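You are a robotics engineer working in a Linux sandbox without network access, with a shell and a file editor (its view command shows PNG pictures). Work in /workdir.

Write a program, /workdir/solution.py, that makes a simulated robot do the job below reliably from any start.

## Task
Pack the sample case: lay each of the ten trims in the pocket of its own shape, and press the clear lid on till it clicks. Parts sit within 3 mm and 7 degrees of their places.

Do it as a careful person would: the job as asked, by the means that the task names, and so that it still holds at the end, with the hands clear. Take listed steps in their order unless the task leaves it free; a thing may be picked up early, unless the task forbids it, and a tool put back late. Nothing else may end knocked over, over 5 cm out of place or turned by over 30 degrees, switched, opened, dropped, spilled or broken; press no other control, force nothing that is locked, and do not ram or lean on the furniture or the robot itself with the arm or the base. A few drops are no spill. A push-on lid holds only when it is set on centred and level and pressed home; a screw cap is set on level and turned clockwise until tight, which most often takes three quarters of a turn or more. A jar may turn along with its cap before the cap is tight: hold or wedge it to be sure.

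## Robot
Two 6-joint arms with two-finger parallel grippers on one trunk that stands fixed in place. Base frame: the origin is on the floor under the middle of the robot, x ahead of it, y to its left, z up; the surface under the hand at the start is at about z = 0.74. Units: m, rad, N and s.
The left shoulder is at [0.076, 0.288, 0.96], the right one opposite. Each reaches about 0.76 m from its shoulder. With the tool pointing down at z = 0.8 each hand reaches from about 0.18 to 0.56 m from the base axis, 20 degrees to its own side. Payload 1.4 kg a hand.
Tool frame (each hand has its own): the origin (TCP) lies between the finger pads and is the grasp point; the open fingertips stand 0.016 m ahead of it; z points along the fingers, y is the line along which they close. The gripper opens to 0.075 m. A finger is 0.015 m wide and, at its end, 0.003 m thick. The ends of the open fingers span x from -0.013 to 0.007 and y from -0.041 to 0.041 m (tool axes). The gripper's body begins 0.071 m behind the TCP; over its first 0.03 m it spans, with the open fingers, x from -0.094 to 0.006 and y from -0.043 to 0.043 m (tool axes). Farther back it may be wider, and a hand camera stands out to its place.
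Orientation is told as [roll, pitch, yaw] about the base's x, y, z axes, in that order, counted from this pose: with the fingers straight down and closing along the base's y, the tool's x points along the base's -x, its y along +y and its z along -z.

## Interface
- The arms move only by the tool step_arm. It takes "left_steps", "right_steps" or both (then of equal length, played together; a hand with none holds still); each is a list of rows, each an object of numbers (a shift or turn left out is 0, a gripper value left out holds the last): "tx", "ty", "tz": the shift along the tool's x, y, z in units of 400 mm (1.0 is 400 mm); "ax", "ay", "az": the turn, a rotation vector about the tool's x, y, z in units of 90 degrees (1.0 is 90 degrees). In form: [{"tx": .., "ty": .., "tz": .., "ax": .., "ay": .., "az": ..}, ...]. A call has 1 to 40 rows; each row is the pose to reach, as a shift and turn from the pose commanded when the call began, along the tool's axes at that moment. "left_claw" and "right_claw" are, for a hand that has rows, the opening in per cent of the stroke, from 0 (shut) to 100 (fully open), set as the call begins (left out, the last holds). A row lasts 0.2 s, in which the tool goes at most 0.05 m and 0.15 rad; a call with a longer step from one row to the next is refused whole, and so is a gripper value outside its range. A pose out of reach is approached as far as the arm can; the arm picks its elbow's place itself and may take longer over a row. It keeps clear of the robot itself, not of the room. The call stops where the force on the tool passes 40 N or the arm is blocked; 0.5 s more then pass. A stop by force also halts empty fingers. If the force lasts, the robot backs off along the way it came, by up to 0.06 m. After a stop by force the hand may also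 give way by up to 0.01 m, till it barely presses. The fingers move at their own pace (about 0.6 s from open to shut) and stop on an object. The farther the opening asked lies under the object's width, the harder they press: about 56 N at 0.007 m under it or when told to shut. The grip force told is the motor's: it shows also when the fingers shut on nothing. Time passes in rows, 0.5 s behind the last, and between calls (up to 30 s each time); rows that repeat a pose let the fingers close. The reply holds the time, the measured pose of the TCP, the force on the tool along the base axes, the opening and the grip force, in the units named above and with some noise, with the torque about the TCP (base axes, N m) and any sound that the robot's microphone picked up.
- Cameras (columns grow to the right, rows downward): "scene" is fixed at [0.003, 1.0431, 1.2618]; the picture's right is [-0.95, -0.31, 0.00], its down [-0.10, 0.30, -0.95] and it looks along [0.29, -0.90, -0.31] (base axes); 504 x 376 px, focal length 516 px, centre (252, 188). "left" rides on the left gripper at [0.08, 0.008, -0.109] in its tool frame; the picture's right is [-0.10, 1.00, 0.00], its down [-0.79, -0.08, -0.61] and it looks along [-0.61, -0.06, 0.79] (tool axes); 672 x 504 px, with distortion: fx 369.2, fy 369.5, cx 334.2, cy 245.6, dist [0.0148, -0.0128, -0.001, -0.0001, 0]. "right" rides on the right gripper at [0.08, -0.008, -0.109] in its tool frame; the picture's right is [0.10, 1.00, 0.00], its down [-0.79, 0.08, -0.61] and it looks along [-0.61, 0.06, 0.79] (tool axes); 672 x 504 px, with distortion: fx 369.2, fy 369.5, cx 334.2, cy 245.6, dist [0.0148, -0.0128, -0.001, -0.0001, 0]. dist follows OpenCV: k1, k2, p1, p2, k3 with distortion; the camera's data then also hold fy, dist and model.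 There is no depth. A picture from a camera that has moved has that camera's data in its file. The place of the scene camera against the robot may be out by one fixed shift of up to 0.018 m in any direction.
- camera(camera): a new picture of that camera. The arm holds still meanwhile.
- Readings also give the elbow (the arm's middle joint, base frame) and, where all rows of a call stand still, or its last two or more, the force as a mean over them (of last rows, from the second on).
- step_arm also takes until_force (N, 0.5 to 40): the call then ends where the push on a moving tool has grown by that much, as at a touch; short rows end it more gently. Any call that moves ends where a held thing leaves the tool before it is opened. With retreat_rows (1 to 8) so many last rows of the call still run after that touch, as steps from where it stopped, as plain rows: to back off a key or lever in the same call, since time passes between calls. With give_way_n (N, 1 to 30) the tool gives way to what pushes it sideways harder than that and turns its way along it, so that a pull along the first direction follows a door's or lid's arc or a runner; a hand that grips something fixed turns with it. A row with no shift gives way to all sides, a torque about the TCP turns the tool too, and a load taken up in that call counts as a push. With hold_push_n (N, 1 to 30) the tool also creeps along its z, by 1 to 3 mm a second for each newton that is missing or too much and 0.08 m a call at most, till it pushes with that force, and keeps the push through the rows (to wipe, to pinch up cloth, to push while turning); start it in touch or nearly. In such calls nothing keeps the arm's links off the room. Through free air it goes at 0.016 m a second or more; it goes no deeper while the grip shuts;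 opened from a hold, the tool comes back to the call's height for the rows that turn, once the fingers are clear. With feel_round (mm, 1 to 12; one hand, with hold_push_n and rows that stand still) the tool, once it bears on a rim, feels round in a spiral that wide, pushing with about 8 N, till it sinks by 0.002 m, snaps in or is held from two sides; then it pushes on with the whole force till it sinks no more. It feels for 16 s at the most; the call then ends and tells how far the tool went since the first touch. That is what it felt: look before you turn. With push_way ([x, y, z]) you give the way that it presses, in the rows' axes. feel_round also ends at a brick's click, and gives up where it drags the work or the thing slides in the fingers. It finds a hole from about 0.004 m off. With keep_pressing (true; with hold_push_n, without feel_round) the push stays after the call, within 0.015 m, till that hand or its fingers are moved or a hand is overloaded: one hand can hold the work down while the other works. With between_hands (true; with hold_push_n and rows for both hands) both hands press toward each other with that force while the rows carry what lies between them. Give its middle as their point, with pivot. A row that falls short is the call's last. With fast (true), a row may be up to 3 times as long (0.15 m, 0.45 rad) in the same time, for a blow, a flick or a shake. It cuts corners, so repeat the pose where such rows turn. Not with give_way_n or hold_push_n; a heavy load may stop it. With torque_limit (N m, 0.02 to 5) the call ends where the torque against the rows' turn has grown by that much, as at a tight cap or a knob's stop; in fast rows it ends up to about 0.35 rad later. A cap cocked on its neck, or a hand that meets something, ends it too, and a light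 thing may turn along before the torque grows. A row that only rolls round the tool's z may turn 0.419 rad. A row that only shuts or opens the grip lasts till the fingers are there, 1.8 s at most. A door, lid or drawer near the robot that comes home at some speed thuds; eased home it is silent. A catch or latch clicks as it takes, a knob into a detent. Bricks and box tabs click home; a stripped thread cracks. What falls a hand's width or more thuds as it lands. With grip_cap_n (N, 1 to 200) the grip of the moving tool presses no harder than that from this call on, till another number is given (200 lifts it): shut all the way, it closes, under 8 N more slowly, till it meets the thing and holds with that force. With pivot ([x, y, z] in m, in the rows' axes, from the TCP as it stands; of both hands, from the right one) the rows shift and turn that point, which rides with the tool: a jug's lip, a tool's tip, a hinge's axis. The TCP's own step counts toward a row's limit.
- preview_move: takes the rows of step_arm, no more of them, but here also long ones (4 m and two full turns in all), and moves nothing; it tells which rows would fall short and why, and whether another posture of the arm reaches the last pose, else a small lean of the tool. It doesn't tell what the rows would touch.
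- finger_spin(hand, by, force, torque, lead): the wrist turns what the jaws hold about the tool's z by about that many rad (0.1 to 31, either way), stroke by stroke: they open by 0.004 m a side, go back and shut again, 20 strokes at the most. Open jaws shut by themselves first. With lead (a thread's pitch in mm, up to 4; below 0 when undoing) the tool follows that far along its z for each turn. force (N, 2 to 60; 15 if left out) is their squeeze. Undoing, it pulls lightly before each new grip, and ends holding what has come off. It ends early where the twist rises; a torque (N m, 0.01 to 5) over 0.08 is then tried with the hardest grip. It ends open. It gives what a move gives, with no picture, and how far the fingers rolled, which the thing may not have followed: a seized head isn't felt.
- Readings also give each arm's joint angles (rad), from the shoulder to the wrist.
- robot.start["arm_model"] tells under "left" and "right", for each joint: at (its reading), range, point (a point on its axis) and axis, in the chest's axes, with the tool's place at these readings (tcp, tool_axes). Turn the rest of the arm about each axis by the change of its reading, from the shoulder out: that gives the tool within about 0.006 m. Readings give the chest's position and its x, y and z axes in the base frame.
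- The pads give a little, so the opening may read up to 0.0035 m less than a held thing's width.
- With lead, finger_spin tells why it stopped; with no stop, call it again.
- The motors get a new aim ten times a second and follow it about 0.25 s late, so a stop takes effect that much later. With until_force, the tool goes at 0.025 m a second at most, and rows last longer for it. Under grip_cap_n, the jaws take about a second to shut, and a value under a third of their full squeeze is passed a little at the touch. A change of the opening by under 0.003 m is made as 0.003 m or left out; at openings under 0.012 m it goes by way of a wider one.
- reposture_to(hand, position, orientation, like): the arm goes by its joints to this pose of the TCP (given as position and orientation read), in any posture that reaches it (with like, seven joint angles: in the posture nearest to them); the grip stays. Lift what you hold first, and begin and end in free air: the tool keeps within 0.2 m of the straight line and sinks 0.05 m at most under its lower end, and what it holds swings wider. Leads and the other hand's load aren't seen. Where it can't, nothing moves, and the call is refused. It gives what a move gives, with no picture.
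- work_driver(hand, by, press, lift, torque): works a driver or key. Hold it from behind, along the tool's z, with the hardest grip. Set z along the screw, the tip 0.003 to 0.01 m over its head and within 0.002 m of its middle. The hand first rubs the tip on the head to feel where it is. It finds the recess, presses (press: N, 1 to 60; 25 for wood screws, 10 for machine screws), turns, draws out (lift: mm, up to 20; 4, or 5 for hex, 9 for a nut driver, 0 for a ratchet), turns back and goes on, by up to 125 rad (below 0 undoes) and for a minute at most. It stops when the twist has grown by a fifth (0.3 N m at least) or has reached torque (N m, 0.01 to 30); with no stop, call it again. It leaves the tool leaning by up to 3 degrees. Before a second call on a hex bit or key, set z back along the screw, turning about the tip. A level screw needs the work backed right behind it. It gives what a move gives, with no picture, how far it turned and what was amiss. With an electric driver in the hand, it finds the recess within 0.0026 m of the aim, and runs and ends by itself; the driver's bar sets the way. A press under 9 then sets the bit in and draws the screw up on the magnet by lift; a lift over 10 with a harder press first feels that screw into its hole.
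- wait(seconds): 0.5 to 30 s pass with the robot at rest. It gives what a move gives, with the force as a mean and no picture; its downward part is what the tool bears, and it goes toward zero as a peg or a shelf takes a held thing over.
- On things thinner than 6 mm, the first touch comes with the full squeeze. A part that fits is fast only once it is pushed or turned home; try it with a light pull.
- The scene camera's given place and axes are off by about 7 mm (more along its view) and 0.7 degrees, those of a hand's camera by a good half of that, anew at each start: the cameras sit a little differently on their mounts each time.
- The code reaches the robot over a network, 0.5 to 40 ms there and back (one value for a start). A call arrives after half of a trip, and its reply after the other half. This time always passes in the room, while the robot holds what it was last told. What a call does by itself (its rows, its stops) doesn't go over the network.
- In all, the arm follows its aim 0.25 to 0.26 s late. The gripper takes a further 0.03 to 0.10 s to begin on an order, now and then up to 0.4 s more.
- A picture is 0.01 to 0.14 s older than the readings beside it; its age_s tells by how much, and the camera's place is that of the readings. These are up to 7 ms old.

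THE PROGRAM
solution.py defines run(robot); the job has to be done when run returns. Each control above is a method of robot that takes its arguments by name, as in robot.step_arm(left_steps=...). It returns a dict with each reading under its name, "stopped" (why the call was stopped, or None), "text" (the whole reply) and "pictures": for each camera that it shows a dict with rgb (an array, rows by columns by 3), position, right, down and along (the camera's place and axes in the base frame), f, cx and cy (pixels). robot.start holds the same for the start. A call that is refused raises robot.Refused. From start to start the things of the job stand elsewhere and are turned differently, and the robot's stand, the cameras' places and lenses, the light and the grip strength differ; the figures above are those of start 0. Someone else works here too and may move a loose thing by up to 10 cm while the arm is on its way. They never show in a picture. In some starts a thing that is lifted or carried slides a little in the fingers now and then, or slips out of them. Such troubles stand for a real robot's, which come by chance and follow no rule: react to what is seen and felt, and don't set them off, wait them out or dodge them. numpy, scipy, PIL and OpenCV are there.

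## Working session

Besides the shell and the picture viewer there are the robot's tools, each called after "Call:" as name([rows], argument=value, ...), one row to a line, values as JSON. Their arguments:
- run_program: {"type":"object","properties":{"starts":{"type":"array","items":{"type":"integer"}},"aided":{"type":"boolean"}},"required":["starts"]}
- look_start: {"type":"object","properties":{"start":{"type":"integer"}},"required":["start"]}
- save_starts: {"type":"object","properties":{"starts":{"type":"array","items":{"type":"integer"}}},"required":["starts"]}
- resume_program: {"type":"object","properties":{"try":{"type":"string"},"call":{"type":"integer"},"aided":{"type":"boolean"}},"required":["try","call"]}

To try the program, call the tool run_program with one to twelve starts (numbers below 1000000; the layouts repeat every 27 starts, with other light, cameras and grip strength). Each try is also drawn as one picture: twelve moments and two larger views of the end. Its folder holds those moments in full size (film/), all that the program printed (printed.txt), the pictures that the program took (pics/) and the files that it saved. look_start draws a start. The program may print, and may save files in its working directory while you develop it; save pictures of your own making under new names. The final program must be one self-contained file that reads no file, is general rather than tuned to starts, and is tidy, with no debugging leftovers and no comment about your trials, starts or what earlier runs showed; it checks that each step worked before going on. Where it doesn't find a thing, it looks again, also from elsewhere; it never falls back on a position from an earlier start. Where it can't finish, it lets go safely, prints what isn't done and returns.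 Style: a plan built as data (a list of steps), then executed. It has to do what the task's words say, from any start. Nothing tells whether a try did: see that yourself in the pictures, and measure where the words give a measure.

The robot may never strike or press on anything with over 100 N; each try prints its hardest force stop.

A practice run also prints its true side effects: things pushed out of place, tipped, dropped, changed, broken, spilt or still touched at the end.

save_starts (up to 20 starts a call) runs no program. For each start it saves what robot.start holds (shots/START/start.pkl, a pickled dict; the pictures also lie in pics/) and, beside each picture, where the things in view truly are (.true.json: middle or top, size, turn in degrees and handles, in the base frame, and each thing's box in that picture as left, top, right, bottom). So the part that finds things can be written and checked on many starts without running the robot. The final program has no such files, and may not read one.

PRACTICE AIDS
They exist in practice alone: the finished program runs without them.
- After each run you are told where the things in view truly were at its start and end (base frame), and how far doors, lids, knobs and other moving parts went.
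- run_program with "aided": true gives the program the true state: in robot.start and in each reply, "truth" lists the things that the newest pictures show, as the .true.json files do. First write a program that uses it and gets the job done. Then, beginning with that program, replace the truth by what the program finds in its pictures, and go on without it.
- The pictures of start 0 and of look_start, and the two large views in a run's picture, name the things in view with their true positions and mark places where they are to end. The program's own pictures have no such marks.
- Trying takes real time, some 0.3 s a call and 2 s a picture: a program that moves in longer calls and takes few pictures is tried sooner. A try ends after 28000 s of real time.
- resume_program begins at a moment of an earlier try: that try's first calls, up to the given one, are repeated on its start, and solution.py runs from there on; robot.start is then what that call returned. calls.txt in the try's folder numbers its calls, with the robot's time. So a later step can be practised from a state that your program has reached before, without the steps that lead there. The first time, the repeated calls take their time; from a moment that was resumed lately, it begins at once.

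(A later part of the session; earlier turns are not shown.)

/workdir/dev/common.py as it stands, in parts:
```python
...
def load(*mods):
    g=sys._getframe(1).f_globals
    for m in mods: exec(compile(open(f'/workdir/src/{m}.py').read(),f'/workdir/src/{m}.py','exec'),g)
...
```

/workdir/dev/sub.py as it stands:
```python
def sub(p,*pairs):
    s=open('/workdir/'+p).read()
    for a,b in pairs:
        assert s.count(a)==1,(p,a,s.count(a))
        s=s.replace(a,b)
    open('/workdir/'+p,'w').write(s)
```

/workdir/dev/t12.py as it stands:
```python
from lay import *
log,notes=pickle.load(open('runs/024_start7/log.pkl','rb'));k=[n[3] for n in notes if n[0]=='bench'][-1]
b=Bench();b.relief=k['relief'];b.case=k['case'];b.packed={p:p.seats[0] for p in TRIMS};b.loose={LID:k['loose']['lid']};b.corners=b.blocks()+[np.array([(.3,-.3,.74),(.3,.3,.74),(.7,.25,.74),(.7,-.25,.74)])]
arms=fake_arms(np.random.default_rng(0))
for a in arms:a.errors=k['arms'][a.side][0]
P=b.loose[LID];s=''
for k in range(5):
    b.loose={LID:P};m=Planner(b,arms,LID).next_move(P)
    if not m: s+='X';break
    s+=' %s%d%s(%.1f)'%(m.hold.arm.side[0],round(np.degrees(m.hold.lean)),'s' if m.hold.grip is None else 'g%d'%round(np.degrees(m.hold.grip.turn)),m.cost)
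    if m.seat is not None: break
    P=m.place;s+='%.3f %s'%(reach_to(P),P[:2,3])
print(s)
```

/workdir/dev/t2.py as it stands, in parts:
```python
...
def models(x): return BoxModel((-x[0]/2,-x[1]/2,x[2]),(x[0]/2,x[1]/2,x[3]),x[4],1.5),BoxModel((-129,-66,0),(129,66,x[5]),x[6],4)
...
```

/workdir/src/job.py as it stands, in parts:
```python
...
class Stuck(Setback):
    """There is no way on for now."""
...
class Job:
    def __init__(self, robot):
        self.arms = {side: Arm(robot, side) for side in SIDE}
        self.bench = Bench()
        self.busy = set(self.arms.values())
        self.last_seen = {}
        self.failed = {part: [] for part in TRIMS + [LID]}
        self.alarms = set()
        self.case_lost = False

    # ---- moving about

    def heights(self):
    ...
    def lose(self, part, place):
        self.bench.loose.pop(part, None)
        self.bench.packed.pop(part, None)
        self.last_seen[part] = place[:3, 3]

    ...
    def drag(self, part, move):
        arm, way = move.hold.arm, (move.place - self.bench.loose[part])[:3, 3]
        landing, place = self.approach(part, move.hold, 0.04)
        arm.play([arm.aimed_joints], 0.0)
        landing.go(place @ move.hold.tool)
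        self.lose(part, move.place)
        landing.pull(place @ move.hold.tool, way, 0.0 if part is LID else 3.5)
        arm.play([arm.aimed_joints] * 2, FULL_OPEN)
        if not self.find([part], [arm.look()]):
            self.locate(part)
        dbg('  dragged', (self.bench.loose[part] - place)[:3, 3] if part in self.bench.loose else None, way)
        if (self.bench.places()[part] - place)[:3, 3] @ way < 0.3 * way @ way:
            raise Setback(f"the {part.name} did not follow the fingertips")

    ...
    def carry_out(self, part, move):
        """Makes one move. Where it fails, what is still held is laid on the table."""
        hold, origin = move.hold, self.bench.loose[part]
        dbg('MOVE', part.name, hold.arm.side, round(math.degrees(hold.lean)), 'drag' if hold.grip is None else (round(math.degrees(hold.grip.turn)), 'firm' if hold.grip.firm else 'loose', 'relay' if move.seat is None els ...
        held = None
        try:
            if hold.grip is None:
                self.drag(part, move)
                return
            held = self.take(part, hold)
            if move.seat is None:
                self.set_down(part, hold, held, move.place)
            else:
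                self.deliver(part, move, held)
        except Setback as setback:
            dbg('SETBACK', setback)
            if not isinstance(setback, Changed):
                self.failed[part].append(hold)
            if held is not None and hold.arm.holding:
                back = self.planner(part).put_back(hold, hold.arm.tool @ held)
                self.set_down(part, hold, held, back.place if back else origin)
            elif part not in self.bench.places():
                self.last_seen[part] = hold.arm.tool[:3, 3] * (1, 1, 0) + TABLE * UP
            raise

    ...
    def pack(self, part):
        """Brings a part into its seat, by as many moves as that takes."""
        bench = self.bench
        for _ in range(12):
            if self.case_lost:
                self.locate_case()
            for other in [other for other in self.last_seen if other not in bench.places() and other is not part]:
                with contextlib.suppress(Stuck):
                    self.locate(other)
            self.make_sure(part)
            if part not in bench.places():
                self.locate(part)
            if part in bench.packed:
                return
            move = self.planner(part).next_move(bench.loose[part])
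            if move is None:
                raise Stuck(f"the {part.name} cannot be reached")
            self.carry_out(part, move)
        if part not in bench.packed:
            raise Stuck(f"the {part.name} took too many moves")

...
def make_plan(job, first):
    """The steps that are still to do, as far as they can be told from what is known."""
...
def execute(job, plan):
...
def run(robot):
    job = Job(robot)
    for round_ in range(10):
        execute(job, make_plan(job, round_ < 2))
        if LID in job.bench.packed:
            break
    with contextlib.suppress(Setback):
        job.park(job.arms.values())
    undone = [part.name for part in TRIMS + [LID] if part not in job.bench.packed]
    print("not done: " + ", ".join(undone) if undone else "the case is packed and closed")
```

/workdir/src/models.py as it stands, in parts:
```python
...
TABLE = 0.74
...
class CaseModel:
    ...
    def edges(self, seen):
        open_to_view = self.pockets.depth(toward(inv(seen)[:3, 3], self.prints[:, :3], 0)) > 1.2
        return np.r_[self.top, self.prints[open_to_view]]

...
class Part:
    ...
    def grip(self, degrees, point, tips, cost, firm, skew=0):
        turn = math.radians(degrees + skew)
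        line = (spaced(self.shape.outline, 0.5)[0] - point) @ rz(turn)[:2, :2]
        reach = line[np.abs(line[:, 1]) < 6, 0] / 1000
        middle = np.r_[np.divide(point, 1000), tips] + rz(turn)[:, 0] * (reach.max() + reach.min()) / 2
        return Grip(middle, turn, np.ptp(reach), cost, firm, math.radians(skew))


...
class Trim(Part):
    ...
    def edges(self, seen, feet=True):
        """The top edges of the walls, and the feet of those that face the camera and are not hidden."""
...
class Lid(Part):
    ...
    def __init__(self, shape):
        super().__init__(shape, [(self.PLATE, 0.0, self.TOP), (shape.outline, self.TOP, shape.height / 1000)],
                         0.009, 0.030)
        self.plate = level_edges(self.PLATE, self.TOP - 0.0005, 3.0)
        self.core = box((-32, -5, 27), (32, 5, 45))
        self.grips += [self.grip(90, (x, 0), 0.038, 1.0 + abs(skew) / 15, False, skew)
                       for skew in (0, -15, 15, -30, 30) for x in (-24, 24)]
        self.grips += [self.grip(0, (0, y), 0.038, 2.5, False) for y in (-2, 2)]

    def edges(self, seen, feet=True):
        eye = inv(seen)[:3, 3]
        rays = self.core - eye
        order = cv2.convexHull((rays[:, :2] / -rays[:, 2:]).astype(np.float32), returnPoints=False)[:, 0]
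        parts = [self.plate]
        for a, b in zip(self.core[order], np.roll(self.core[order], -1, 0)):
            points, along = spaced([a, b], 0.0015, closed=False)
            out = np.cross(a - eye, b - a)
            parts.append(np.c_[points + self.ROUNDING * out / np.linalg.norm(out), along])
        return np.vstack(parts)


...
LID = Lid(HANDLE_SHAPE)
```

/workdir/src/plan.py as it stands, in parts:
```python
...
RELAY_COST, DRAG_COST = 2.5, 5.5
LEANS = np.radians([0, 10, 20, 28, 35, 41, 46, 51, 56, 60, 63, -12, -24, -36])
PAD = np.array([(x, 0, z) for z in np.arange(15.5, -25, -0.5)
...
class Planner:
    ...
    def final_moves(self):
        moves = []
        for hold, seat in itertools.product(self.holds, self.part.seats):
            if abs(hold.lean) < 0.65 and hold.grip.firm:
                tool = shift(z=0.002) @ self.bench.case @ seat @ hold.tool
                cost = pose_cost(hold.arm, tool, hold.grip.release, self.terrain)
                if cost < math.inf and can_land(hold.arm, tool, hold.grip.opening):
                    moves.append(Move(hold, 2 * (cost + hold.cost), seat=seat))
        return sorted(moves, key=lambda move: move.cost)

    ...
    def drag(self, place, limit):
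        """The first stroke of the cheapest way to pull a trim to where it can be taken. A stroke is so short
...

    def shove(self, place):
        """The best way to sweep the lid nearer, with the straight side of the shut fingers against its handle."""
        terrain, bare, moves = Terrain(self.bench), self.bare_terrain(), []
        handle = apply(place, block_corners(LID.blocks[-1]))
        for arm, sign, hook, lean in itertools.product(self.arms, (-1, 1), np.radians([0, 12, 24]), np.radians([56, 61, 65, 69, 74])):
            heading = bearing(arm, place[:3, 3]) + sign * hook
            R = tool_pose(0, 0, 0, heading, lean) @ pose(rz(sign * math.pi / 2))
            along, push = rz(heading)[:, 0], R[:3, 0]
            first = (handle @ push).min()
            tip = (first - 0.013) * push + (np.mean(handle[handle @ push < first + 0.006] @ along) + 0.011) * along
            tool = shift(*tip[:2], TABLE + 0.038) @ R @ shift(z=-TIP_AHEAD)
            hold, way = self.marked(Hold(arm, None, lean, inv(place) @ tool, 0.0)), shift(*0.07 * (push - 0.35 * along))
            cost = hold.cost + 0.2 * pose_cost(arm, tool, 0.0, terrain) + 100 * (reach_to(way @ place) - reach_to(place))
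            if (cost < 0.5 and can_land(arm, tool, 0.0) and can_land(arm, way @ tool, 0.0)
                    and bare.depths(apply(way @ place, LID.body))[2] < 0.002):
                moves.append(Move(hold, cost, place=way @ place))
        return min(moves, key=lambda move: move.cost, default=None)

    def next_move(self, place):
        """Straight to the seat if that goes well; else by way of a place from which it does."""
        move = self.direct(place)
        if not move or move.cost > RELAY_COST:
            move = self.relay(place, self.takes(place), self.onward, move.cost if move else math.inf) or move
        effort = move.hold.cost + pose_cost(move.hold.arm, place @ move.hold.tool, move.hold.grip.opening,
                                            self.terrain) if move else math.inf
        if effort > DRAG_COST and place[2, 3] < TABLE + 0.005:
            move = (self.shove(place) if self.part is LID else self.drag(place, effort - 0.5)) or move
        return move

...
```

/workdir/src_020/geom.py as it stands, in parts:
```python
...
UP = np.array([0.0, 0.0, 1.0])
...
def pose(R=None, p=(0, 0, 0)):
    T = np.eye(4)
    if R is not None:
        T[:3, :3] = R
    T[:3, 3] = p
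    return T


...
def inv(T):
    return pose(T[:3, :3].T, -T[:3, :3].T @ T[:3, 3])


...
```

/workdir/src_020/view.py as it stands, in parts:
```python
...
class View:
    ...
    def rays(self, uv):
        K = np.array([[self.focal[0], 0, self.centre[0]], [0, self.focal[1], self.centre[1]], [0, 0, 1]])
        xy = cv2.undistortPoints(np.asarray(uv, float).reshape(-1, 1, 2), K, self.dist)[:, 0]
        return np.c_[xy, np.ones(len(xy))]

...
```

Call:
resume_program(try="020_start7", call=564, aided=true)

```text
start 7: the program ran to its end; ended at 885 s after 80 calls; force stops 0; side effects: none; picture: runs/027_start7/film.png
truly, at the start (base frame, m): sample case middle [0.406, -0.023, 0.75], turned -84.0 degrees; strap buckle middle [0.575, 0.179, 0.746], turned 69.0 degrees; round ring middle [0.7, -0.26, 0.745], turned -73.0 degrees; wedge cord lock middle [0.54, -0.247, 0.746], turned 63.0 degrees; strap slider middle [0.659, -0.192, 0.745], turned 86.0 degrees; triangle ring middle [0.359, -0.202, 0.745], turned -79.0 degrees; oval cord lock middle [0.591, 0.267, 0.746], turned 93.0 degrees; strap hook middle [0.551, -0.095, 0.745], turned 80.0 degrees; half-round ring middle [0.557, 0.043, 0.745], turned 2.0 degrees; ladder lock middle [0.437, -0.216, 0.745], turned -11.0 degrees; bell cord end middle [0.407, 0.217, 0.747], turned -33.0 degrees; sample case lid middle [0.749, 0.087, 0.764], turned -96.0 degrees; drum hood middle [0.385, -0.337, 0.75], turned -90.0 degrees; toggle spring middle [0.38, 0.436, 0.753], turned -90.0 degrees; toggle spring middle [0.38, 0.472, 0.753], turned -90.0 degrees; toggle spring middle [0.38, 0.508, 0.753], turned -90.0 degrees
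truly, at the end (base frame, m): sample case middle [0.406, -0.023, 0.75], turned -84.0 degrees; strap buckle middle [0.427, 0.08, 0.762], turned -83.0 degrees; round ring middle [0.432, 0.029, 0.761], turned -60.0 degrees; wedge cord lock middle [0.437, -0.019, 0.762], turned -84.0 degrees; strap slider middle [0.443, -0.068, 0.761], turned 96.0 degrees; triangle ring middle [0.449, -0.119, 0.761], turned -83.0 degrees; oval cord lock middle [0.364, 0.074, 0.762], turned 94.0 degrees; strap hook middle [0.369, 0.023, 0.761], turned -84.0 degrees; half-round ring middle [0.375, -0.026, 0.761], turned -83.0 degrees; ladder lock middle [0.383, -0.076, 0.761], turned -84.0 degrees; bell cord end middle [0.385, -0.125, 0.763], turned -87.0 degrees; sample case lid middle [0.72, -0.001, 0.764], turned -67.0 degrees; blue toggle button middle [0.424, 0.301, 0.759], turned -90.0 degrees; yellow toggle button middle [0.424, 0.349, 0.759], turned -90.0 degrees; red toggle button middle [0.376, 0.301, 0.759], turned -90.0 degrees; button holder middle [0.4, 0.325, 0.745], turned -90.0 degrees
```

```bash
cd /workdir && grep -v "  case\|sync\|seated" runs/027_start7/dbg.txt | head -40
```

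```text
831s c8 p1   refit lid 0.95 0.91 0.6 [-2.4 -2.6 -1.8 -2.3 5.5 0.8]
838s c12 p1   landed [-4.2 -0.3 -5] dq [-1 -2 13 8 1 4] lag [-8 26 7 -27 13 12]
838s c12 p1 RESULT start True 60 0.03 51 1 [0.7156 0.2005 0.7705] [0.749 0.087] -96
839s c15 p2 RESULT step [-1 4 -7] tip [12 13] lid [1 1] 0 r 0.7205 7.8 -0.2 -1.6
840s c18 p3 RESULT step [2 9 -6] tip [21 36] lid [8 5] 3 r 0.7176 6.5 -0.7 -1.7
842s c21 p4 RESULT step [-1 8 -9] tip [36 63] lid [16 10] 7 r 0.7144 5.5 0 -2.8
845s c26 p5   refit lid 0.87 0.86 0.57 [-2.9 -1.6 -1.7 -2.5 7.5 2]
852s c30 p5   landed [-1.2 -0.2 0.5] dq [-1 -8 13 -5 2 2] lag [-8 32 3 -16 12 13]
852s c30 p5 RESULT start True 65 0.02 51 1 [0.7038 0.1818 0.7764] [0.737 0.072] -89
853s c33 p6 RESULT step [-3 5 -7] tip [10 15] lid [0 0] 0 r 0.7144 6.5 -1 -1.7
854s c36 p7 RESULT step [0 8 -6] tip [19 38] lid [5 4] 3 r 0.7122 5.5 -0.6 -1.5
856s c39 p8 RESULT step [0 8 -6] tip [30 63] lid [12 8] 6 r 0.7107 5.7 -0.7 -1.4
860s c44 p9   refit lid 0.88 0.78 0.48 [-4.3 -2.4 -1.5 -2.7 8 3.3]
866s c48 p9   landed [-1.1 -1 0.3] dq [-1 -7 14 -8 -3 2] lag [-7 34 -1 -12 16 13]
866s c48 p9 RESULT start False 50 0.02 51 1 [0.6949 0.2035 0.7674] [0.729 0.059] -83
867s c51 p10 RESULT step [1 5 -4] tip [13 9] lid [1 1] 1 r 0.7105 6.9 -1.2 -1.7
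869s c54 p11 RESULT step [2 10 -1] tip [26 28] lid [10 6] 4 r 0.7102 6.8 0 -1
870s c57 p12 RESULT step [1 10 -2] tip [44 51] lid [24 11] 8 r 0.7125 4.7 -0.1 -0.6
873s c62 p13   refit lid 0.93 0.79 0.47 [-4.5 -1.2 -1.2 1.7 6.5 5.7]
880s c66 p13   landed [0.3 -1.7 1.9] dq [-1 -3 -2 3 -5 -2] lag [-7 31 12 -21 19 16]
880s c66 p13 RESULT start False 40 0.02 51 1 [0.669 0.1722 0.769] [0.721 0.034] -75
881s c69 p14 RESULT step [-6 8 -9] tip [11 13] lid [1 0] 0 r 0.7129 -1.4 2.7 -0.9
882s c72 p15 RESULT step [-2 9 -7] tip [31 27] lid [18 5] 4 r 0.7198 3.7 0.2 0
884s c75 p16 RESULT step [-1 12 -6] tip [51 43] lid [34 10] 7 r 0.7246 3 0.3 -1.3
```

```bash
cd /workdir && cp src/plan.py dev/plan_with_shove.py && PYTHONPATH=$PYTHONPATH:dev python - <<'EOF'
from sub import sub
import re
s=open('src/plan.py').read()
a=s.index("    def shove(self, place):");b=s.index("    def next_move")
s=s[:a]+s[b:]
s=s.replace("""        if effort > DRAG_COST and place[2, 3] < TABLE + 0.005:
            move = (self.shove(place) if self.part is LID else self.drag(place, effort - 0.5)) or move
""","""        if effort > DRAG_COST and place[2, 3] < TABLE + 0.005 and self.part is not LID:
            move = self.drag(place, effort - 0.5) or move
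""").replace("56, 60, 63, -12","56, 60, 63, 65, -12")
open('src/plan.py','w').write(s)
sub('src/models.py',("        self.grips += [self.grip(0, (0, y), 0.038, 2.5, False) for y in (-2, 2)]\n",
"        self.grips += [self.grip(0, (0, side * y), 0.038, 1.5 + y / 2, False) for y in (2, 6, 9) for side in (-1, 1)]\n"))
EOF
sed -i 's/^sets=.*/sets={"now":(base,LEANS)}/' dev/lidreach.py; PYTHONPATH=$PYTHONPATH:dev timeout 500 python dev/lidreach.py;  PYTHONPATH=$PYTHONPATH:dev python dev/t12.py; PYTHONPATH=$PYTHONPATH:dev python - <<'EOF'
from common import *
E=pickle.load(open('out/errs.pkl','rb'));print(sorted(round(e[2][9]*1e3) for e in E))
EOF
```

```text
7 left [-51. -12.]
   now [741, 741, 738, 727, 699, 718, 727]
0 right [-22.  -4.]
   now [755, 755, 752, 741, 716, 732, 741]
8 left [12.  2.]
   now [761, 758, 758, 747, 718, 738, 744]
3 left [72. 20.]
   now [761, 758, 758, 747, 718, 738, 744]
 l65g0(12.5)0.504 [0.55  0.184] l20g90(0.6)
[-12, -8, -6, -5, -5, -4, -2, 0, 1, 1, 2, 2, 3, 4, 6, 6, 8, 12, 20, 22]
```

```bash
cd /workdir && PYTHONPATH=$PYTHONPATH:dev python - <<'EOF'
from sub import sub
sub('src/models.py',("for skew in (0, -15, 15, -30, 30) for x","for skew in (0, -15, 15, -30, 30, -42, 42) for x"),
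("1.0 + abs(skew) / 15, False, skew)","1.0 + (skew / 20) ** 2, False, skew)"))
sub('src/job.py',("way, 0.0 if part is LID else 3.5)","way, 3.5)"),
("        self.case_lost = False\n\n    # ---- moving","        self.case_lost = False\n        self.moves = 0\n\n    # ---- moving"),
("""        held = None
        try:
            if hold.grip is None:""","""        held = None
        self.moves += 1
        try:
            if hold.grip is None:"""),
("""            if move is None:
                raise Stuck(f"the {part.name} cannot be reached")""","""            if move is None:
                self.lose(part, bench.loose[part])
                raise Stuck(f"the {part.name} cannot be reached")"""),
("""    for round_ in range(10):
        execute(job, make_plan(job, round_ < 2))
        if LID in job.bench.packed:
            break
""","""    moves = []
    while LID not in job.bench.packed and len(moves) < 10 and moves.count(job.moves) < 3:
        moves.append(job.moves)
        execute(job, make_plan(job, len(moves) < 3))
"""))
EOF
PYTHONPATH=$PYTHONPATH:dev timeout 500 python dev/lidreach.py;  PYTHONPATH=$PYTHONPATH:dev python dev/t12.py; dev/build.sh ../dev/x_state.py
```

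```text
7 left [-51. -12.]
   now [741, 741, 738, 732, 718, 718, 727]
0 right [-22.  -4.]
   now [755, 755, 752, 747, 732, 732, 741]
8 left [12.  2.]
   now [761, 758, 758, 752, 738, 738, 744]
3 left [72. 20.]
   now [761, 758, 758, 752, 738, 738, 744]
 l65g0(12.5)0.504 [0.55  0.184] l20g90(0.6)
built
```

Call:
resume_program(try="020_start7", call=564, aided=true)

```text
start 7: the program ran to its end; ended at 1381 s after 365 calls; force stops 0; side effects: none; picture: runs/028_start7/film.png
truly, at the start (base frame, m): sample case middle [0.406, -0.023, 0.75], turned -84.0 degrees; strap buckle middle [0.575, 0.179, 0.746], turned 69.0 degrees; round ring middle [0.7, -0.26, 0.745], turned -73.0 degrees; wedge cord lock middle [0.54, -0.247, 0.746], turned 63.0 degrees; strap slider middle [0.659, -0.192, 0.745], turned 86.0 degrees; triangle ring middle [0.359, -0.202, 0.745], turned -79.0 degrees; oval cord lock middle [0.591, 0.267, 0.746], turned 93.0 degrees; strap hook middle [0.551, -0.095, 0.745], turned 80.0 degrees; half-round ring middle [0.557, 0.043, 0.745], turned 2.0 degrees; ladder lock middle [0.437, -0.216, 0.745], turned -11.0 degrees; bell cord end middle [0.407, 0.217, 0.747], turned -33.0 degrees; sample case lid middle [0.749, 0.087, 0.764], turned -96.0 degrees; drum hood middle [0.385, -0.337, 0.75], turned -90.0 degrees; toggle spring middle [0.38, 0.436, 0.753], turned -90.0 degrees; toggle spring middle [0.38, 0.472, 0.753], turned -90.0 degrees; toggle spring middle [0.38, 0.508, 0.753], turned -90.0 degrees
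truly, at the end (base frame, m): sample case middle [0.406, -0.023, 0.75], turned -84.0 degrees; strap buckle middle [0.427, 0.08, 0.762], turned -83.0 degrees; round ring middle [0.432, 0.029, 0.761], turned -60.0 degrees; wedge cord lock middle [0.437, -0.019, 0.762], turned -84.0 degrees; strap slider middle [0.443, -0.068, 0.761], turned 96.0 degrees; triangle ring middle [0.449, -0.119, 0.761], turned -83.0 degrees; oval cord lock middle [0.364, 0.074, 0.762], turned 94.0 degrees; strap hook middle [0.369, 0.023, 0.761], turned -84.0 degrees; half-round ring middle [0.375, -0.026, 0.761], turned -83.0 degrees; ladder lock middle [0.383, -0.076, 0.761], turned -84.0 degrees; bell cord end middle [0.385, -0.125, 0.763], turned -87.0 degrees; sample case lid middle [0.749, 0.087, 0.764], turned -96.0 degrees; rotor middle [0.358, -0.501, 0.747], turned -70.0 degrees; small thumb nut middle [0.358, -0.565, 0.747], turned -90.0 degrees; floor disc middle [0.352, -0.423, 0.745], turned -90.0 degrees; drum hood middle [0.385, -0.337, 0.75], turned -90.0 degrees
press the lid on: the lid is not where it was
press the lid on: the lid is not where it was
press the lid on: the lid is not where it was
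press the lid on: the lid is not where it was
press the lid on: the lid is not where it was
press the lid on: the lid is not where it was
press the lid on: the lid is not where it was
press the lid on: the lid is not where it was
press the lid on: the lid is not where it was
not done: lid
```

```bash
cd /workdir && grep -v "  case\|sync\|seated\|press 0" runs/028_start7/dbg.txt | head -60
```

```text
882s c36 p8 MOVE lid left 65 0 loose relay 12.5477
888s c39 p9   refit lid 0.74 0.56 0.39 [-2.6 -2.3 -1.9 3.6 6.1 3.4]
894s c41 p9   landed [1.3 -2.6 6.7] dq [-2 -4 -11 6 2 5] lag [-6 28 -9 -25 12 11]
899s c43 p9   landed [-1.1 -0.3 -1.3] dq [0 -2 5 3 -3 4] lag [-7 30 -15 -27 15 8]
899s c44 p10   refit lid 0.48 0 0.83 [1.3 -1.7 0.5 -7.2 2.1 25.4]
899s c44 p10 SETBACK the lid is not where it was
899s c44 p10 FAILED press the lid on the lid is not where it was
948s c80 p18 found lid 0.759 [0.7487 0.0874 0.7394] 84 0.011
948s c80 p18 MOVE lid left 65 0 loose relay 12.6212
952s c83 p19   refit lid 0.64 0.27 0.72 [2.4 0.5 -1 -7.8 -3.5 14.1]
958s c85 p19   landed [-0.6 -0.4 -0.5] dq [0 -3 6 -1 -3 1] lag [-8 29 -22 -21 17 12]
958s c86 p20   refit lid 0.5 0 0.83 [-0.2 0.5 0.2 5.3 -0.7 -8]
958s c86 p20 SETBACK the lid is not where it was
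958s c86 p20 FAILED press the lid on the lid is not where it was
1002s c116 p26 found lid 0.6412 [0.7475 0.09 0.7405] 83 0.0052
1002s c116 p26 MOVE lid left 65 0 loose relay 11.0708
1010s c119 p27   refit lid 0.63 0.29 0.68 [-0.7 -0.8 -1.9 -9.1 1.1 25.3]
1015s c121 p27   landed [0.1 -2.1 3.5] dq [-2 -10 12 -11 1 1] lag [-6 37 -30 -11 13 12]
1015s c122 p28   refit lid 0.49 0 0.81 [0.4 1.5 -0.1 11.7 -4.3 5.4]
1015s c122 p28 SETBACK the lid is not where it was
1015s c122 p28 FAILED press the lid on the lid is not where it was
1065s c158 p36 found lid 0.7184 [0.7476 0.0866 0.7397] 83 0.0038
1065s c158 p36 MOVE lid left 65 0 loose relay 11.1103
1069s c161 p37   refit lid 0.66 0.33 0.69 [3.7 -1.2 -1.2 -14.1 1.3 25.2]
1075s c163 p37   landed [-0.7 1.2 -0.5] dq [1 -4 6 3 1 2] lag [-9 33 -27 -22 13 11]
1075s c164 p38   refit lid 0.47 0 0.81 [-1.8 3.8 0.1 15.9 -6.6 25.7]
1075s c164 p38 SETBACK the lid is not where it was
1075s c164 p38 FAILED press the lid on the lid is not where it was
1119s c194 p44 found lid 0.6715 [0.7476 0.09 0.7404] 83 0.0076
1119s c194 p44 MOVE lid left 65 0 loose relay 11.0857
1127s c197 p45   refit lid 0.66 0.35 0.68 [-0.5 -1.2 -1.8 -15 3.4 20]
1132s c199 p45   landed [0.1 0.4 -0.1] dq [1 5 -12 11 1 -1] lag [-8 26 -10 -31 13 14]
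1132s c200 p46   refit lid 0.49 0 0.81 [-1.1 3.1 0.3 16.5 -4.7 22.1]
1132s c200 p46 SETBACK the lid is not where it was
1132s c200 p46 FAILED press the lid on the lid is not where it was
1182s c236 p54 found lid 0.6712 [0.7486 0.0893 0.7398] 83 0.0051
1182s c236 p54 MOVE lid left 65 0 loose relay 11.1223
1187s c239 p55   refit lid 0.64 0.29 0.7 [0.4 0.6 -1.3 -11 -4.1 43.2]
1192s c241 p55   landed [1.5 -1.8 3.9] dq [-1 1 -11 0 -2 2] lag [-7 28 -8 -23 16 10]
1192s c242 p56   refit lid 0.5 0 0.81 [0 1.5 0 13.3 0.3 -17.7]
1192s c242 p56 SETBACK the lid is not where it was
1192s c242 p56 FAILED press the lid on the lid is not where it was
1236s c272 p62 found lid 0.6492 [0.7479 0.0899 0.7404] 83 0.0085
1236s c272 p62 MOVE lid left 65 0 loose relay 11.0911
1244s c275 p63   refit lid 0.49 0.22 0.68 [-2.6 0.4 -1 -23.8 -2.4 83.5]
1244s c275 p63 SETBACK the lid is not where it was
1244s c275 p63 FAILED press the lid on the lid is not where it was
1291s c310 p72 found lid 0.7425 [0.7485 0.088 0.7399] 83 0.0031
1291s c310 p72 MOVE lid left 65 0 loose relay 11.1124
1296s c313 p73   refit lid 0.69 0.31 0.69 [1.6 0.5 -1.3 -7.8 -4 46.2]
1301s c315 p73   landed [3.9 -2.8 12.2] dq [-2 -1 -28 3 3 0] lag [-6 29 12 -26 11 12]
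1307s c317 p73   landed [-0.7 -0.7 -2.6] dq [1 7 -8 8 -7 -1] lag [-7 23 10 -33 18 13]
1307s c318 p74   refit lid 0.5 0 0.81 [-0.6 2.4 0.2 16.4 -1.6 -23.7]
1307s c318 p74 SETBACK the lid is not where it was
1307s c318 p74 FAILED press the lid on the lid is not where it was
1350s c348 p80 found lid 0.609 [0.7476 0.09 0.7405] 83 0.0053
1350s c348 p80 MOVE lid left 65 0 loose relay 11.0662
1358s c351 p81   refit lid 0.68 0.3 0.69 [-0.5 -0.9 -1.9 -6.8 -0.9 40.1]
1364s c353 p81   landed [3.4 -1.6 10] dq [0 -4 -14 -5 2 2] lag [-7 32 8 -21 11 10]
1369s c355 p81   landed [0.1 -0.8 -0.7] dq [0 4 -5 1 -5 -4] lag [-7 28 9 -22 17 15]
```

```bash
cd /workdir && cat dev/pics.py; PYTHONPATH=$PYTHONPATH:dev python dev/pics.py 028_start7 8,9,18,19 2 1; cat src/view.py src/find.py
```

```text
# usage: pics.py run idx,idx.. [cols scale [x0 y0 x1 y1]]   (idx = picture count as printed by dbg)
from common import *
run=sys.argv[1]
files=[f for f in sorted(glob.glob(f'/workdir/runs/{run}/pics/*.png'),key=lambda f:int(os.path.basename(f).split('_')[0])) if not os.path.basename(f).startswith('000_')]
ims=[]
for i in sys.argv[2].split(','):
    im=cv2.imread(files[int(i)-1])
    if len(sys.argv)>5: x0,y0,x1,y1=map(int,sys.argv[5:9]);im=im[y0:y1,x0:x1].copy()
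    cv2.putText(im,i,(2,12),0,.45,(255,255,255));ims.append(im)
mont(ims,'/workdir/out/m.png',int(sys.argv[3]) if len(sys.argv)>3 else 3,float(sys.argv[4]) if len(sys.argv)>4 else .75)

# ------------------------------------------------------------------ pictures

TINT_AXES = np.array([[1 / 3, 1, 0], [1 / 3, -1, -1], [1 / 3, 0, 1]], np.float32)


class View:
    """One picture of a hand camera. Poses named `seen` are in the camera's frame."""

    def __init__(self, picture):
        self.rgb = np.asarray(picture["rgb"], np.float32)
        self.grey = self.rgb.mean(2)
        self.size = np.array(self.grey.shape[::-1])
        self.focal = np.array([picture["f"], picture.get("fy", picture["f"])])
        self.centre = np.array([picture["cx"], picture["cy"]])
        self.dist = np.array(picture.get("dist", np.zeros(5)), float)
        self.clear = np.ones(self.grey.shape, np.uint8)
        self.tint = np.log(cv2.GaussianBlur(self.rgb, (0, 0), 0.7) + 4) @ TINT_AXES

    def project(self, P):
        xy = np.clip(P[..., :2] / np.maximum(P[..., 2:], 1e-3), -1.6, 1.6)
        x, y = xy[..., 0], xy[..., 1]
        k1, k2, p1, p2, k3 = self.dist
        r = x * x + y * y
        gain = 1 + r * (k1 + r * (k2 + r * k3))
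        bent = np.stack([x * gain + 2 * p1 * x * y + p2 * (r + 2 * x * x),
                         y * gain + p1 * (r + 2 * y * y) + 2 * p2 * x * y], -1)
        return np.where(P[..., 2:] > 0.01, bent * self.focal + self.centre, -1000.0)

    def rays(self, uv):
        K = np.array([[self.focal[0], 0, self.centre[0]], [0, self.focal[1], self.centre[1]], [0, 0, 1]])
        xy = cv2.undistortPoints(np.asarray(uv, float).reshape(-1, 1, 2), K, self.dist)[:, 0]
        return np.c_[xy, np.ones(len(xy))]

    def onto(self, uv, seen, height=0.0):
        """Where the rays of these pixels meet the plane z = height of a frame."""
        eye = inv(seen)
        d = self.rays(uv) @ eye[:3, :3].T
        return eye[:3, 3] + d * ((height - eye[2, 3]) / np.minimum(d[:, 2], -1e-3))[:, None]

    def fill(self, mask, P, value, grow=0):
        """Paints a polygon, given in the camera's frame, into a mask."""
        if np.all(P[:, 2] > 0.011):
            polygon = [np.round(self.project(P) * 16).astype(np.int32)]
            cv2.fillPoly(mask, polygon, value, shift=4)
            if grow:
                cv2.polylines(mask, polygon, True, value, 2 * grow, shift=4)

    def fill_hull(self, mask, P, value, grow=0):
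        P = P[P[:, 2] > 0.011]
        if len(P) > 2:
            order = cv2.convexHull(self.project(P).astype(np.float32), returnPoints=False)[:, 0]
            self.fill(mask, P[order], value, grow)


def sample(image, uv, how=cv2.INTER_LINEAR):
    uv = np.asarray(uv, np.float32)
    shape = uv.shape[:-1]
    count = int(np.prod(shape))
    if count == 0:
        return np.zeros(shape + image.shape[2:], image.dtype)
    padded = np.zeros((-(-count // 1024) * 1024, 2), np.float32)
    padded[:count] = uv.reshape(-1, 2)
    out = cv2.remap(image, padded.reshape(-1, 1024, 2), None, how)
    return out.reshape((-1,) + image.shape[2:])[:count].reshape(shape + image.shape[2:])


def spaced(line, step, closed=True):
    """Evenly spaced points along a polyline, and its direction at each."""
    line = np.asarray(line, float)
    if closed:
        line = np.r_[line, line[:1]]
    run = np.r_[0, np.cumsum(np.linalg.norm(np.diff(line, axis=0), axis=1))]
    n = max(2, int(run[-1] / step))
    at = (np.arange(n) + 0.5) * run[-1] / n

    def along(s):
        return np.stack([np.interp(s, run, column) for column in line.T], 1)

    way = along(at + step / 4) - along(at - step / 4)
    return along(at), way / np.linalg.norm(way, axis=1, keepdims=True)


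def level_edges(outline, z, step, flip=False):
    """Edge samples (point, direction) of an outline in mm at height z. Seen from
    above, the side to the right of the direction is the outside unless flipped."""
    points, way = spaced(outline[::-1] if flip else outline, step)
    return np.c_[points / 1000, np.full(len(points), z), way, np.zeros(len(points))]


def edge_frames(view, seen, edges):
    """Pixel and unit normal (to the right of the direction) of each sample, and
    how far it moves along that normal for a shift and turn of the model."""
    P = apply(seen, edges[:, :3])
    uv = view.project(P)
    way = view.project(P + 1e-4 * edges[:, 3:6] @ seen[:3, :3].T) - uv
    way /= np.linalg.norm(way, axis=1, keepdims=True) + 1e-12
    normal = np.c_[-way[:, 1], way[:, 0]]
    scaled = normal * view.focal / P[:, 2:]
    pull = np.c_[scaled, -(scaled * P[:, :2]).sum(1) / P[:, 2]] @ seen[:3, :3]
    return uv, normal, np.c_[pull, np.cross(edges[:, :3], pull)]


def find_edges(view, uv, normal, reach, signed):
    """Offsets along the normal to the three strongest edges, their strengths, and whether they
    could be looked for. A signed edge must grow brighter along the normal."""
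    steps = np.arange(-reach - 1, reach + 1.01, 0.5)
    line = uv[:, None] + steps[:, None] * normal[:, None]
    aside = np.c_[normal[:, 1], -normal[:, 0]][:, None] * 0.7
    profile = sum(sample(view.grey if signed else view.rgb, line + k * aside, cv2.INTER_CUBIC) for k in (-1, 0, 1)) / 3
    clear = sample(view.clear, line, cv2.INTER_NEAREST) > 0
    slope = profile[:, 2:] - profile[:, :-2]
    if not signed:
        slope = np.sqrt((slope ** 2).mean(2))
    left, mid, right = slope[:, :-2], slope[:, 1:-1], slope[:, 2:]
    strength = np.where((mid >= left) & (mid > right) & clear[:, :-4] & clear[:, 4:], mid, 0)
    offset = steps[2:-2] + 0.25 * np.clip((left - right) / np.minimum(left - 2 * mid + right, -1e-6), -1, 1)
    best = np.argsort(-strength, 1)[:, :3]
    visible = clear[:, np.abs(steps) < 2.1].all(1)
    return np.take_along_axis(offset, best, 1), np.take_along_axis(strength, best, 1) * visible[:, None], visible


@dataclass
class Fit:
    place: np.ndarray
    share: float = 0.0      # of the visible samples, those that lie on an edge
    count: int = 0          # samples that lie on an edge
    cover: float = 0.0      # of all samples, those that are visible
    closeness: float = 0.0  # like the share, but less for each sample that is a little off
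    score: float = 0.0      # for parts: edges and colour in one number, up to 1


EDGE_NOISE, EDGE_SWELL = 1.8, 0.3       # pixels: of one sample, and by which blur moves all edges outward
TRIALS = np.r_[np.zeros((1, 7)), np.random.default_rng(0).normal(size=(39, 7))]


def fit_edges(views, place, edges_at, reaches, sigma, prior=None, signed=False, faint=3.0, turn=0.0):
    """Moves a model onto the edges of one or more pictures, trying many first steps while the reach is long.
    `sigma` holds it to the prior pose, along and about the model's own axes turned by `turn`."""
    prior = place if prior is None else prior
    axes = np.eye(7)
    axes[:6, :6] = np.kron(np.eye(2), rz(turn))
    hold = axes @ np.diag(1 / np.square((*sigma, EDGE_SWELL))) @ axes.T
    fit = Fit(place)
    for reach in reaches:
        sights = []
        for view in views:
            seen = inv(view.camera) @ place
            uv, normal, slopes = edge_frames(view, seen, edges_at(seen))
            sights.append((np.c_[slopes, np.ones(len(uv))], *find_edges(view, uv, normal, reach, signed)))
        J, offset, strength, visible = map(np.concatenate, zip(*sights))
        found = strength[:, 0] > faint
        if found.sum() < 8:
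            return Fit(place, cover=visible.mean())
        J, offset, strength = J[found], offset[found], strength[found]
        trust = (strength > faint) * np.minimum(1, strength / (3 * faint))
        away, rows = np.r_[untwist(inv(prior) @ place), 0], np.arange(len(J))
        products = (J[:, :, None] * J[:, None]).reshape(-1, 49)
        spread = np.linalg.cholesky(np.linalg.inv(hold + J.T @ J / len(J) / (0.25 * reach) ** 2))
        steps = TRIALS[:None if reach > 2 else 1] @ spread.T
        fine = max(0.5, 0.1 * reach)
        for scale in np.geomspace(max(0.25 * reach, 0.8), fine, 5):
            merit = trust * np.exp(-0.5 * ((offset - (steps @ J.T)[..., None]) / scale) ** 2)
            weight, target = merit.max(2) / EDGE_NOISE ** 2, offset[rows, merit.argmax(2)]
            information = (weight @ products).reshape(-1, 7, 7) + hold
            steps = np.linalg.solve(information, ((weight * target) @ J - hold @ away)[..., None])[..., 0]
        worth = weight.sum(1) * fine ** 2 - 0.5 * np.sum((steps + away) @ hold * (steps + away), 1)
        step = steps[worth.argmax()]
        place = place @ twist(step)
        miss = np.where(trust > 0, np.abs(offset - (J @ step)[:, None]), np.inf).min(1)
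        count = int(np.sum(miss < 0.6))
        fit = Fit(place, count / visible.sum(), count, visible.mean(), np.sum(1 / (1 + (miss / 0.4) ** 2)) / visible.sum())
    return fit

# ------------------------------------------------------------------- finding


def rectified(view, points, image):
    """The picture's values at some points, and which of them it shows."""
    P = apply(inv(view.camera), points)
    uv = view.project(P)
    shown = (sample(view.clear, uv, cv2.INTER_NEAREST) > 0) & (np.hypot(P[..., 0], P[..., 1]) < 1.3 * P[..., 2])
    return sample(image, uv), shown


def local_contrast(image, shown, fine, coarse):
    shown = shown.astype(np.float32)

    def mean(size):
        return cv2.GaussianBlur(image * shown, (0, 0), size) / (cv2.GaussianBlur(shown, (0, 0), size) + 1e-3)

    return (mean(fine) - mean(coarse)) * shown


def fit_fingers(views, mount, width):
    """The camera's true place on the hand, from the fingers' outline in a set of pictures."""
    view = copy.copy(views[0])
    view.grey = np.mean([v.grey for v in views], 0)
    view.clear, view.camera = np.ones_like(view.clear), mount
    edges = finger_edges(width)
    fit = fit_edges([view], np.eye(4), lambda _: edges, (24, 12, 6, 3, 2, 1.5), (0.005,) * 3 + (0.008,) * 3,
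                    signed=True, faint=2.0)
    return inv(fit.place) @ mount, fit


def masked(view, things):
    """A copy of a view that is blind where these parts, each with its place, stand."""
    view = copy.copy(view)
    view.clear = view.clear.copy()
    for part, place in things:
        view.fill_hull(view.clear, apply(inv(view.camera) @ place, block_corners(part.blocks[-1])), 0, 2)
    return view


def reaches(view, place, span):
    """How far to look for edges, in pixels and round by round, for a thing that may be off by a span."""
    first = float(np.clip(span * view.focal[0] / max((inv(view.camera) @ place)[2, 3], 0.05), 4, 16))
    return first, 0.5 * first, 2, 1.5


def fit_case(view, place, packed, sigma=(0.03,) * 3 + (0.08,) * 3):
    """Fits the case from a rough place, leaving out what the packed trims hide."""
    fit = Fit(place)
    for rounds in np.split(np.array(reaches(view, place, 0.007)), 2):
        shown = masked(view, [(part, fit.place @ seat) for part, seat in packed.items()])
        fit = fit_edges([shown], fit.place, CASE.edges, rounds, sigma, place, signed=True, faint=4.0)
    return fit


def search_case(view, centre, half, packed, cell=0.003):
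    """Best fit of the case among the places where its pattern of pockets matches the picture."""
    image = np.log(cv2.GaussianBlur(view.grey, (0, 0), 1) + 10)
    tile = grid((0, 0, 0), (0.145, 0.145), cell)
    matches = []
    for rise in (-0.02, 0.0, 0.02):
        points = grid((*centre, TABLE + INSERT_TOP + rise), np.add(half, 0.145), cell)
        contrast = np.clip(local_contrast(*rectified(view, points, image), 0.7, 3), -0.25, 0.25)
        for yaw in np.radians(np.arange(0, 360, 6)):
            local = tile @ rz(yaw)
            within = (np.abs(local[..., 0]) < 0.13) & (np.abs(local[..., 1]) < 0.067)
            pattern = local_contrast(CASE.brightness(local).astype(np.float32), within, 0.8, 3)
            _, score, _, (u, v) = cv2.minMaxLoc(cv2.matchTemplate(contrast, pattern, cv2.TM_CCORR))
            matches.append((score, flat(*points[v + len(tile) // 2, u + len(tile) // 2], yaw)))
    matches.sort(key=lambda match: -match[0])
    places = [place for _, place in matches[:3]]
    places.append(places[0] @ pose(rz(math.pi)))
    return max((fit_case(view, place, packed) for place in places), key=lambda fit: fit.count)


def median_tint(views, points, white=False):
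    samples = []
    for view in views:
        tint, shown = rectified(view, points, view.tint)
        samples.append(tint[shown] - (view.white if white else 0))
    return np.median(np.vstack(samples), 0)


def likeness(tint, part):
    """From 0 to 1: how well colours agree with a part's, lit or shaded."""
    colour = np.array(part.shape.tint, np.float32)
    away = tint - colour
    hue = colour[1:] - (-0.04, 0.08)
    strength = float(np.linalg.norm(hue))
    hue /= strength
    along, across = away[..., 1:] @ hue, away[..., 1:] @ (-hue[1], hue[0])
    light = np.maximum(away[..., 0] - 0.25, 0) + np.maximum(-away[..., 0] - 0.35 - 0.6 * strength, 0)
    return np.exp(-0.5 * ((along / (0.08 + 0.3 * strength)) ** 2 + (across / (0.07 + 0.12 * strength)) ** 2
                          + (light / 0.2) ** 2)).astype(np.float32)


def colour_spots(view, part, count):
    """Points level with the part's top where a patch of its colour and size shows."""
    points = grid((0.48, 0, TABLE + part.height), (0.39, 0.57), 0.003)
    tint, shown = rectified(view, points, view.tint)
    size = np.abs(part.shape.outline).max(0).mean() / 3
    score = local_contrast(likeness(tint - view.white, part), shown, 0.6 * size, 1.5 * size)
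    peaks = np.argwhere((score == cv2.dilate(score, np.ones((9, 9)))) & (score > 0.04))
    return [points[tuple(peak)] for peak in sorted(peaks, key=lambda peak: -score[tuple(peak)])[:count]]


def match_outline(view, part, centre, count):
    """The likeliest places of a part whose top is near a point, by its silhouette."""
    half = round(np.linalg.norm(part.shape.outline, axis=1).max()) + 12
    points = grid(centre, (half + 16) / 1000, 0.001)
    tint, shown = rectified(view, points, view.tint)
    image = (likeness(tint - view.white, part) - 0.35) * shown
    _, foot, top = part.blocks[-1]
    sight = view.camera[:3, 3] - centre
    wall = np.clip(np.round(1000 * (top - foot) * sight[:2] / (sight[2] + top - foot)), -40, 40).astype(int)
    sweep = cv2.line(np.zeros((81, 81), np.uint8), (40, 40), (40 - wall).tolist(), 1)
    tile, matches = grid((0, 0, 0), half / 1000, 0.001), []
    for yaw in np.radians(np.arange(0, 360 / len(part.shape.turns), 7.5)):
        face = (part.stencil.depth(tile @ rz(yaw)) > 0).astype(np.uint8)
        body = cv2.dilate(face, sweep)
        pattern = np.where(body, 0.5 + 0.5 * face, -1.0 * cv2.dilate(body, np.ones((7, 7))))
        _, score, _, (u, v) = cv2.minMaxLoc(cv2.matchTemplate(image.astype(np.float32), pattern.astype(np.float32),
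                                                              cv2.TM_CCORR))
        matches.append((score, flat(*points[v + half, u + half] - (0, 0, top), yaw)))
    peaks = [match for i, match in enumerate(matches)
             if match[0] >= max(matches[i - 1][0], matches[(i + 1) % len(matches)][0])]
    return [place for _, place in sorted(peaks, key=lambda match: -match[0])[:count]]


def fit_part(views, part, place, sigma, span=0.004, feet=True, turn=0.0):
    """Fits a part from a rough place to one or more pictures."""
    edges_at = functools.partial(part.edges, feet=feet)
    fit = fit_edges(views, place, edges_at, reaches(views[0], place, span), sigma, turn=turn)
    tint, shown = rectified(views[0], apply(fit.place, part.face), views[0].tint)
    colour = np.mean(likeness(tint[shown] - views[0].white, part)) if shown.any() else 0.0
    fit.score = fit.share * min(1.0, colour / 0.6)
    return fit


def fit_turned(views, part, place, sigma, **options):
    """Like fit_part, but it also tries the turns in which the part looks nearly the same."""
    fit = fit_part(views, part, place, sigma, **options)
    others = [fit_part(views, part, fit.place @ flat(*part.centre, math.radians(turn)) @ shift(*-part.centre), sigma, **options)
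              for turn in part.shape.alike if fit.share > 0.5]
    return max([fit] + others, key=lambda other: other.closeness + 0.02 * (other is fit))


def in_view(view, part, place):
    """The share of a part's top that a picture would show."""
    return rectified(view, apply(place, part.face), view.clear)[1].mean()


def search_part(view, part, top, sigma):
    """The best fit of a part whose top is near a point."""
    fit = max((fit_part([view], part, place, sigma) for place in match_outline(view, part, top, 3)),
              key=lambda fit: fit.score)
    return fit_turned([view], part, fit.place, sigma) if part.shape.alike else fit
```

View /workdir/out/m.png

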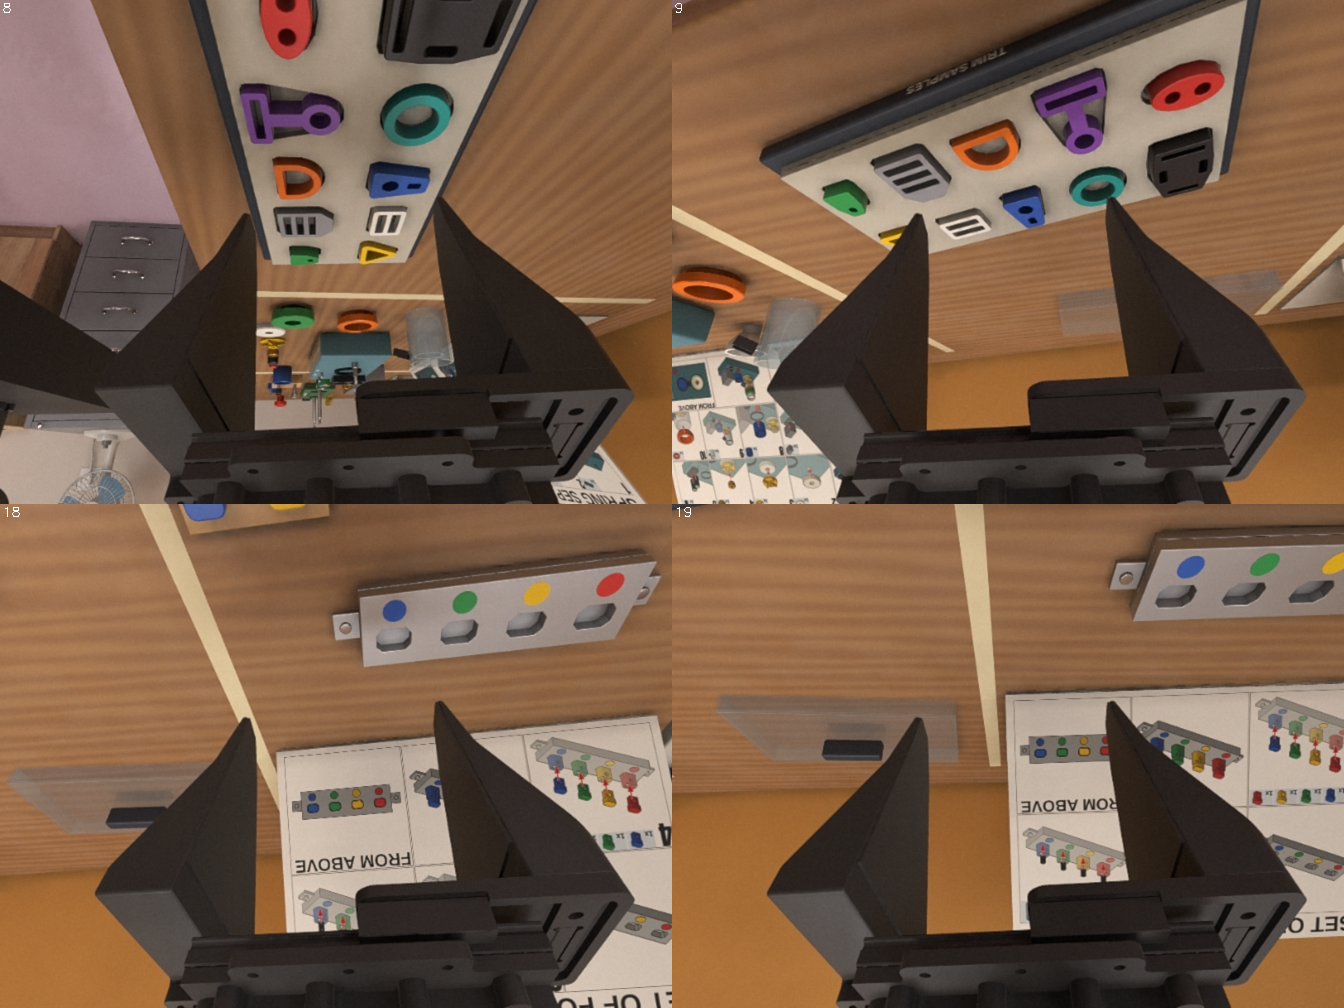

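```bash
cd /workdir && PYTHONPATH=$PYTHONPATH:dev python dev/pics.py 028_start7 11,12 2 1
```

```text
(no output)
```

View /workdir/out/m.png

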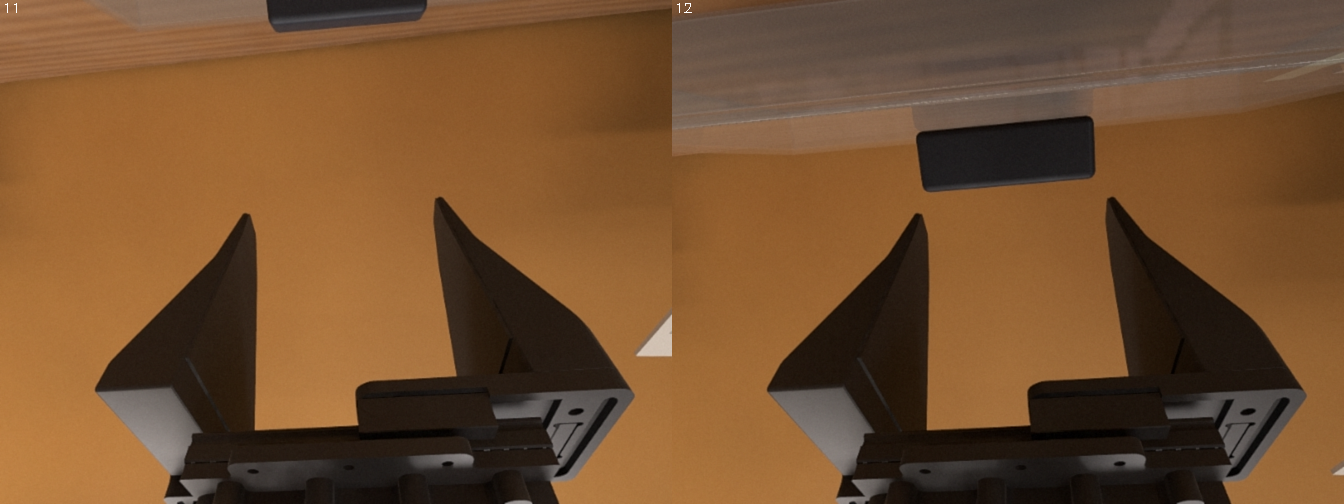

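```bash
cd /workdir && PYTHONPATH=$PYTHONPATH:dev python - <<'EOF'
from sub import sub
sub('src/models.py',("""        order = cv2.convexHull((rays[:, :2] / -rays[:, 2:]).astype(np.float32), returnPoints=False)[:, 0]
        parts = [self.plate]
""","""        ahead = rays @ seen[:3, :3].T
        order = cv2.convexHull((ahead[:, :2] / np.maximum(ahead[:, 2:], 0.01)).astype(np.float32), returnPoints=False)[:, 0]
        sights = eye - self.plate[:, :3]
        parts = [self.plate[sights[:, 2] > 0.2 * np.linalg.norm(sights, axis=1)]]
"""))
EOF
cat > dev/t15.py <<'EOF'
from common import *
load('geom','shapes','view','models')
# orientation check of the handle's outline
for eye in ((0,-.1,.2),(.1,.05,.15),(0,-.15,.04),(0,-.15,.02)):
    eye=np.array(eye);z=(np.array([0,0,.036])-eye);z/=np.linalg.norm(z);x=np.cross(z,UP);x/=np.linalg.norm(x);cam=pose(np.c_[x,np.cross(z,x),z],eye)
    E=LID.edges(inv(cam));H=E[np.abs(E[:,0])<.04];H=H[np.abs(H[:,1])<.02]
    print(len(E),len(H),H[:,:3].min(0),H[:,:3].max(0))
EOF
PYTHONPATH=$PYTHONPATH:dev python dev/t15.py
```

```text
377 118 [-0.031 -0.004  0.028] [0.031 0.004 0.044]
377 118 [-0.031 -0.004  0.028] [0.031 0.004 0.044]
106 106 [-0.031 -0.005  0.028] [ 0.031 -0.004  0.044]
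118 118 [-0.031 -0.004  0.028] [0.031 0.005 0.044]
```

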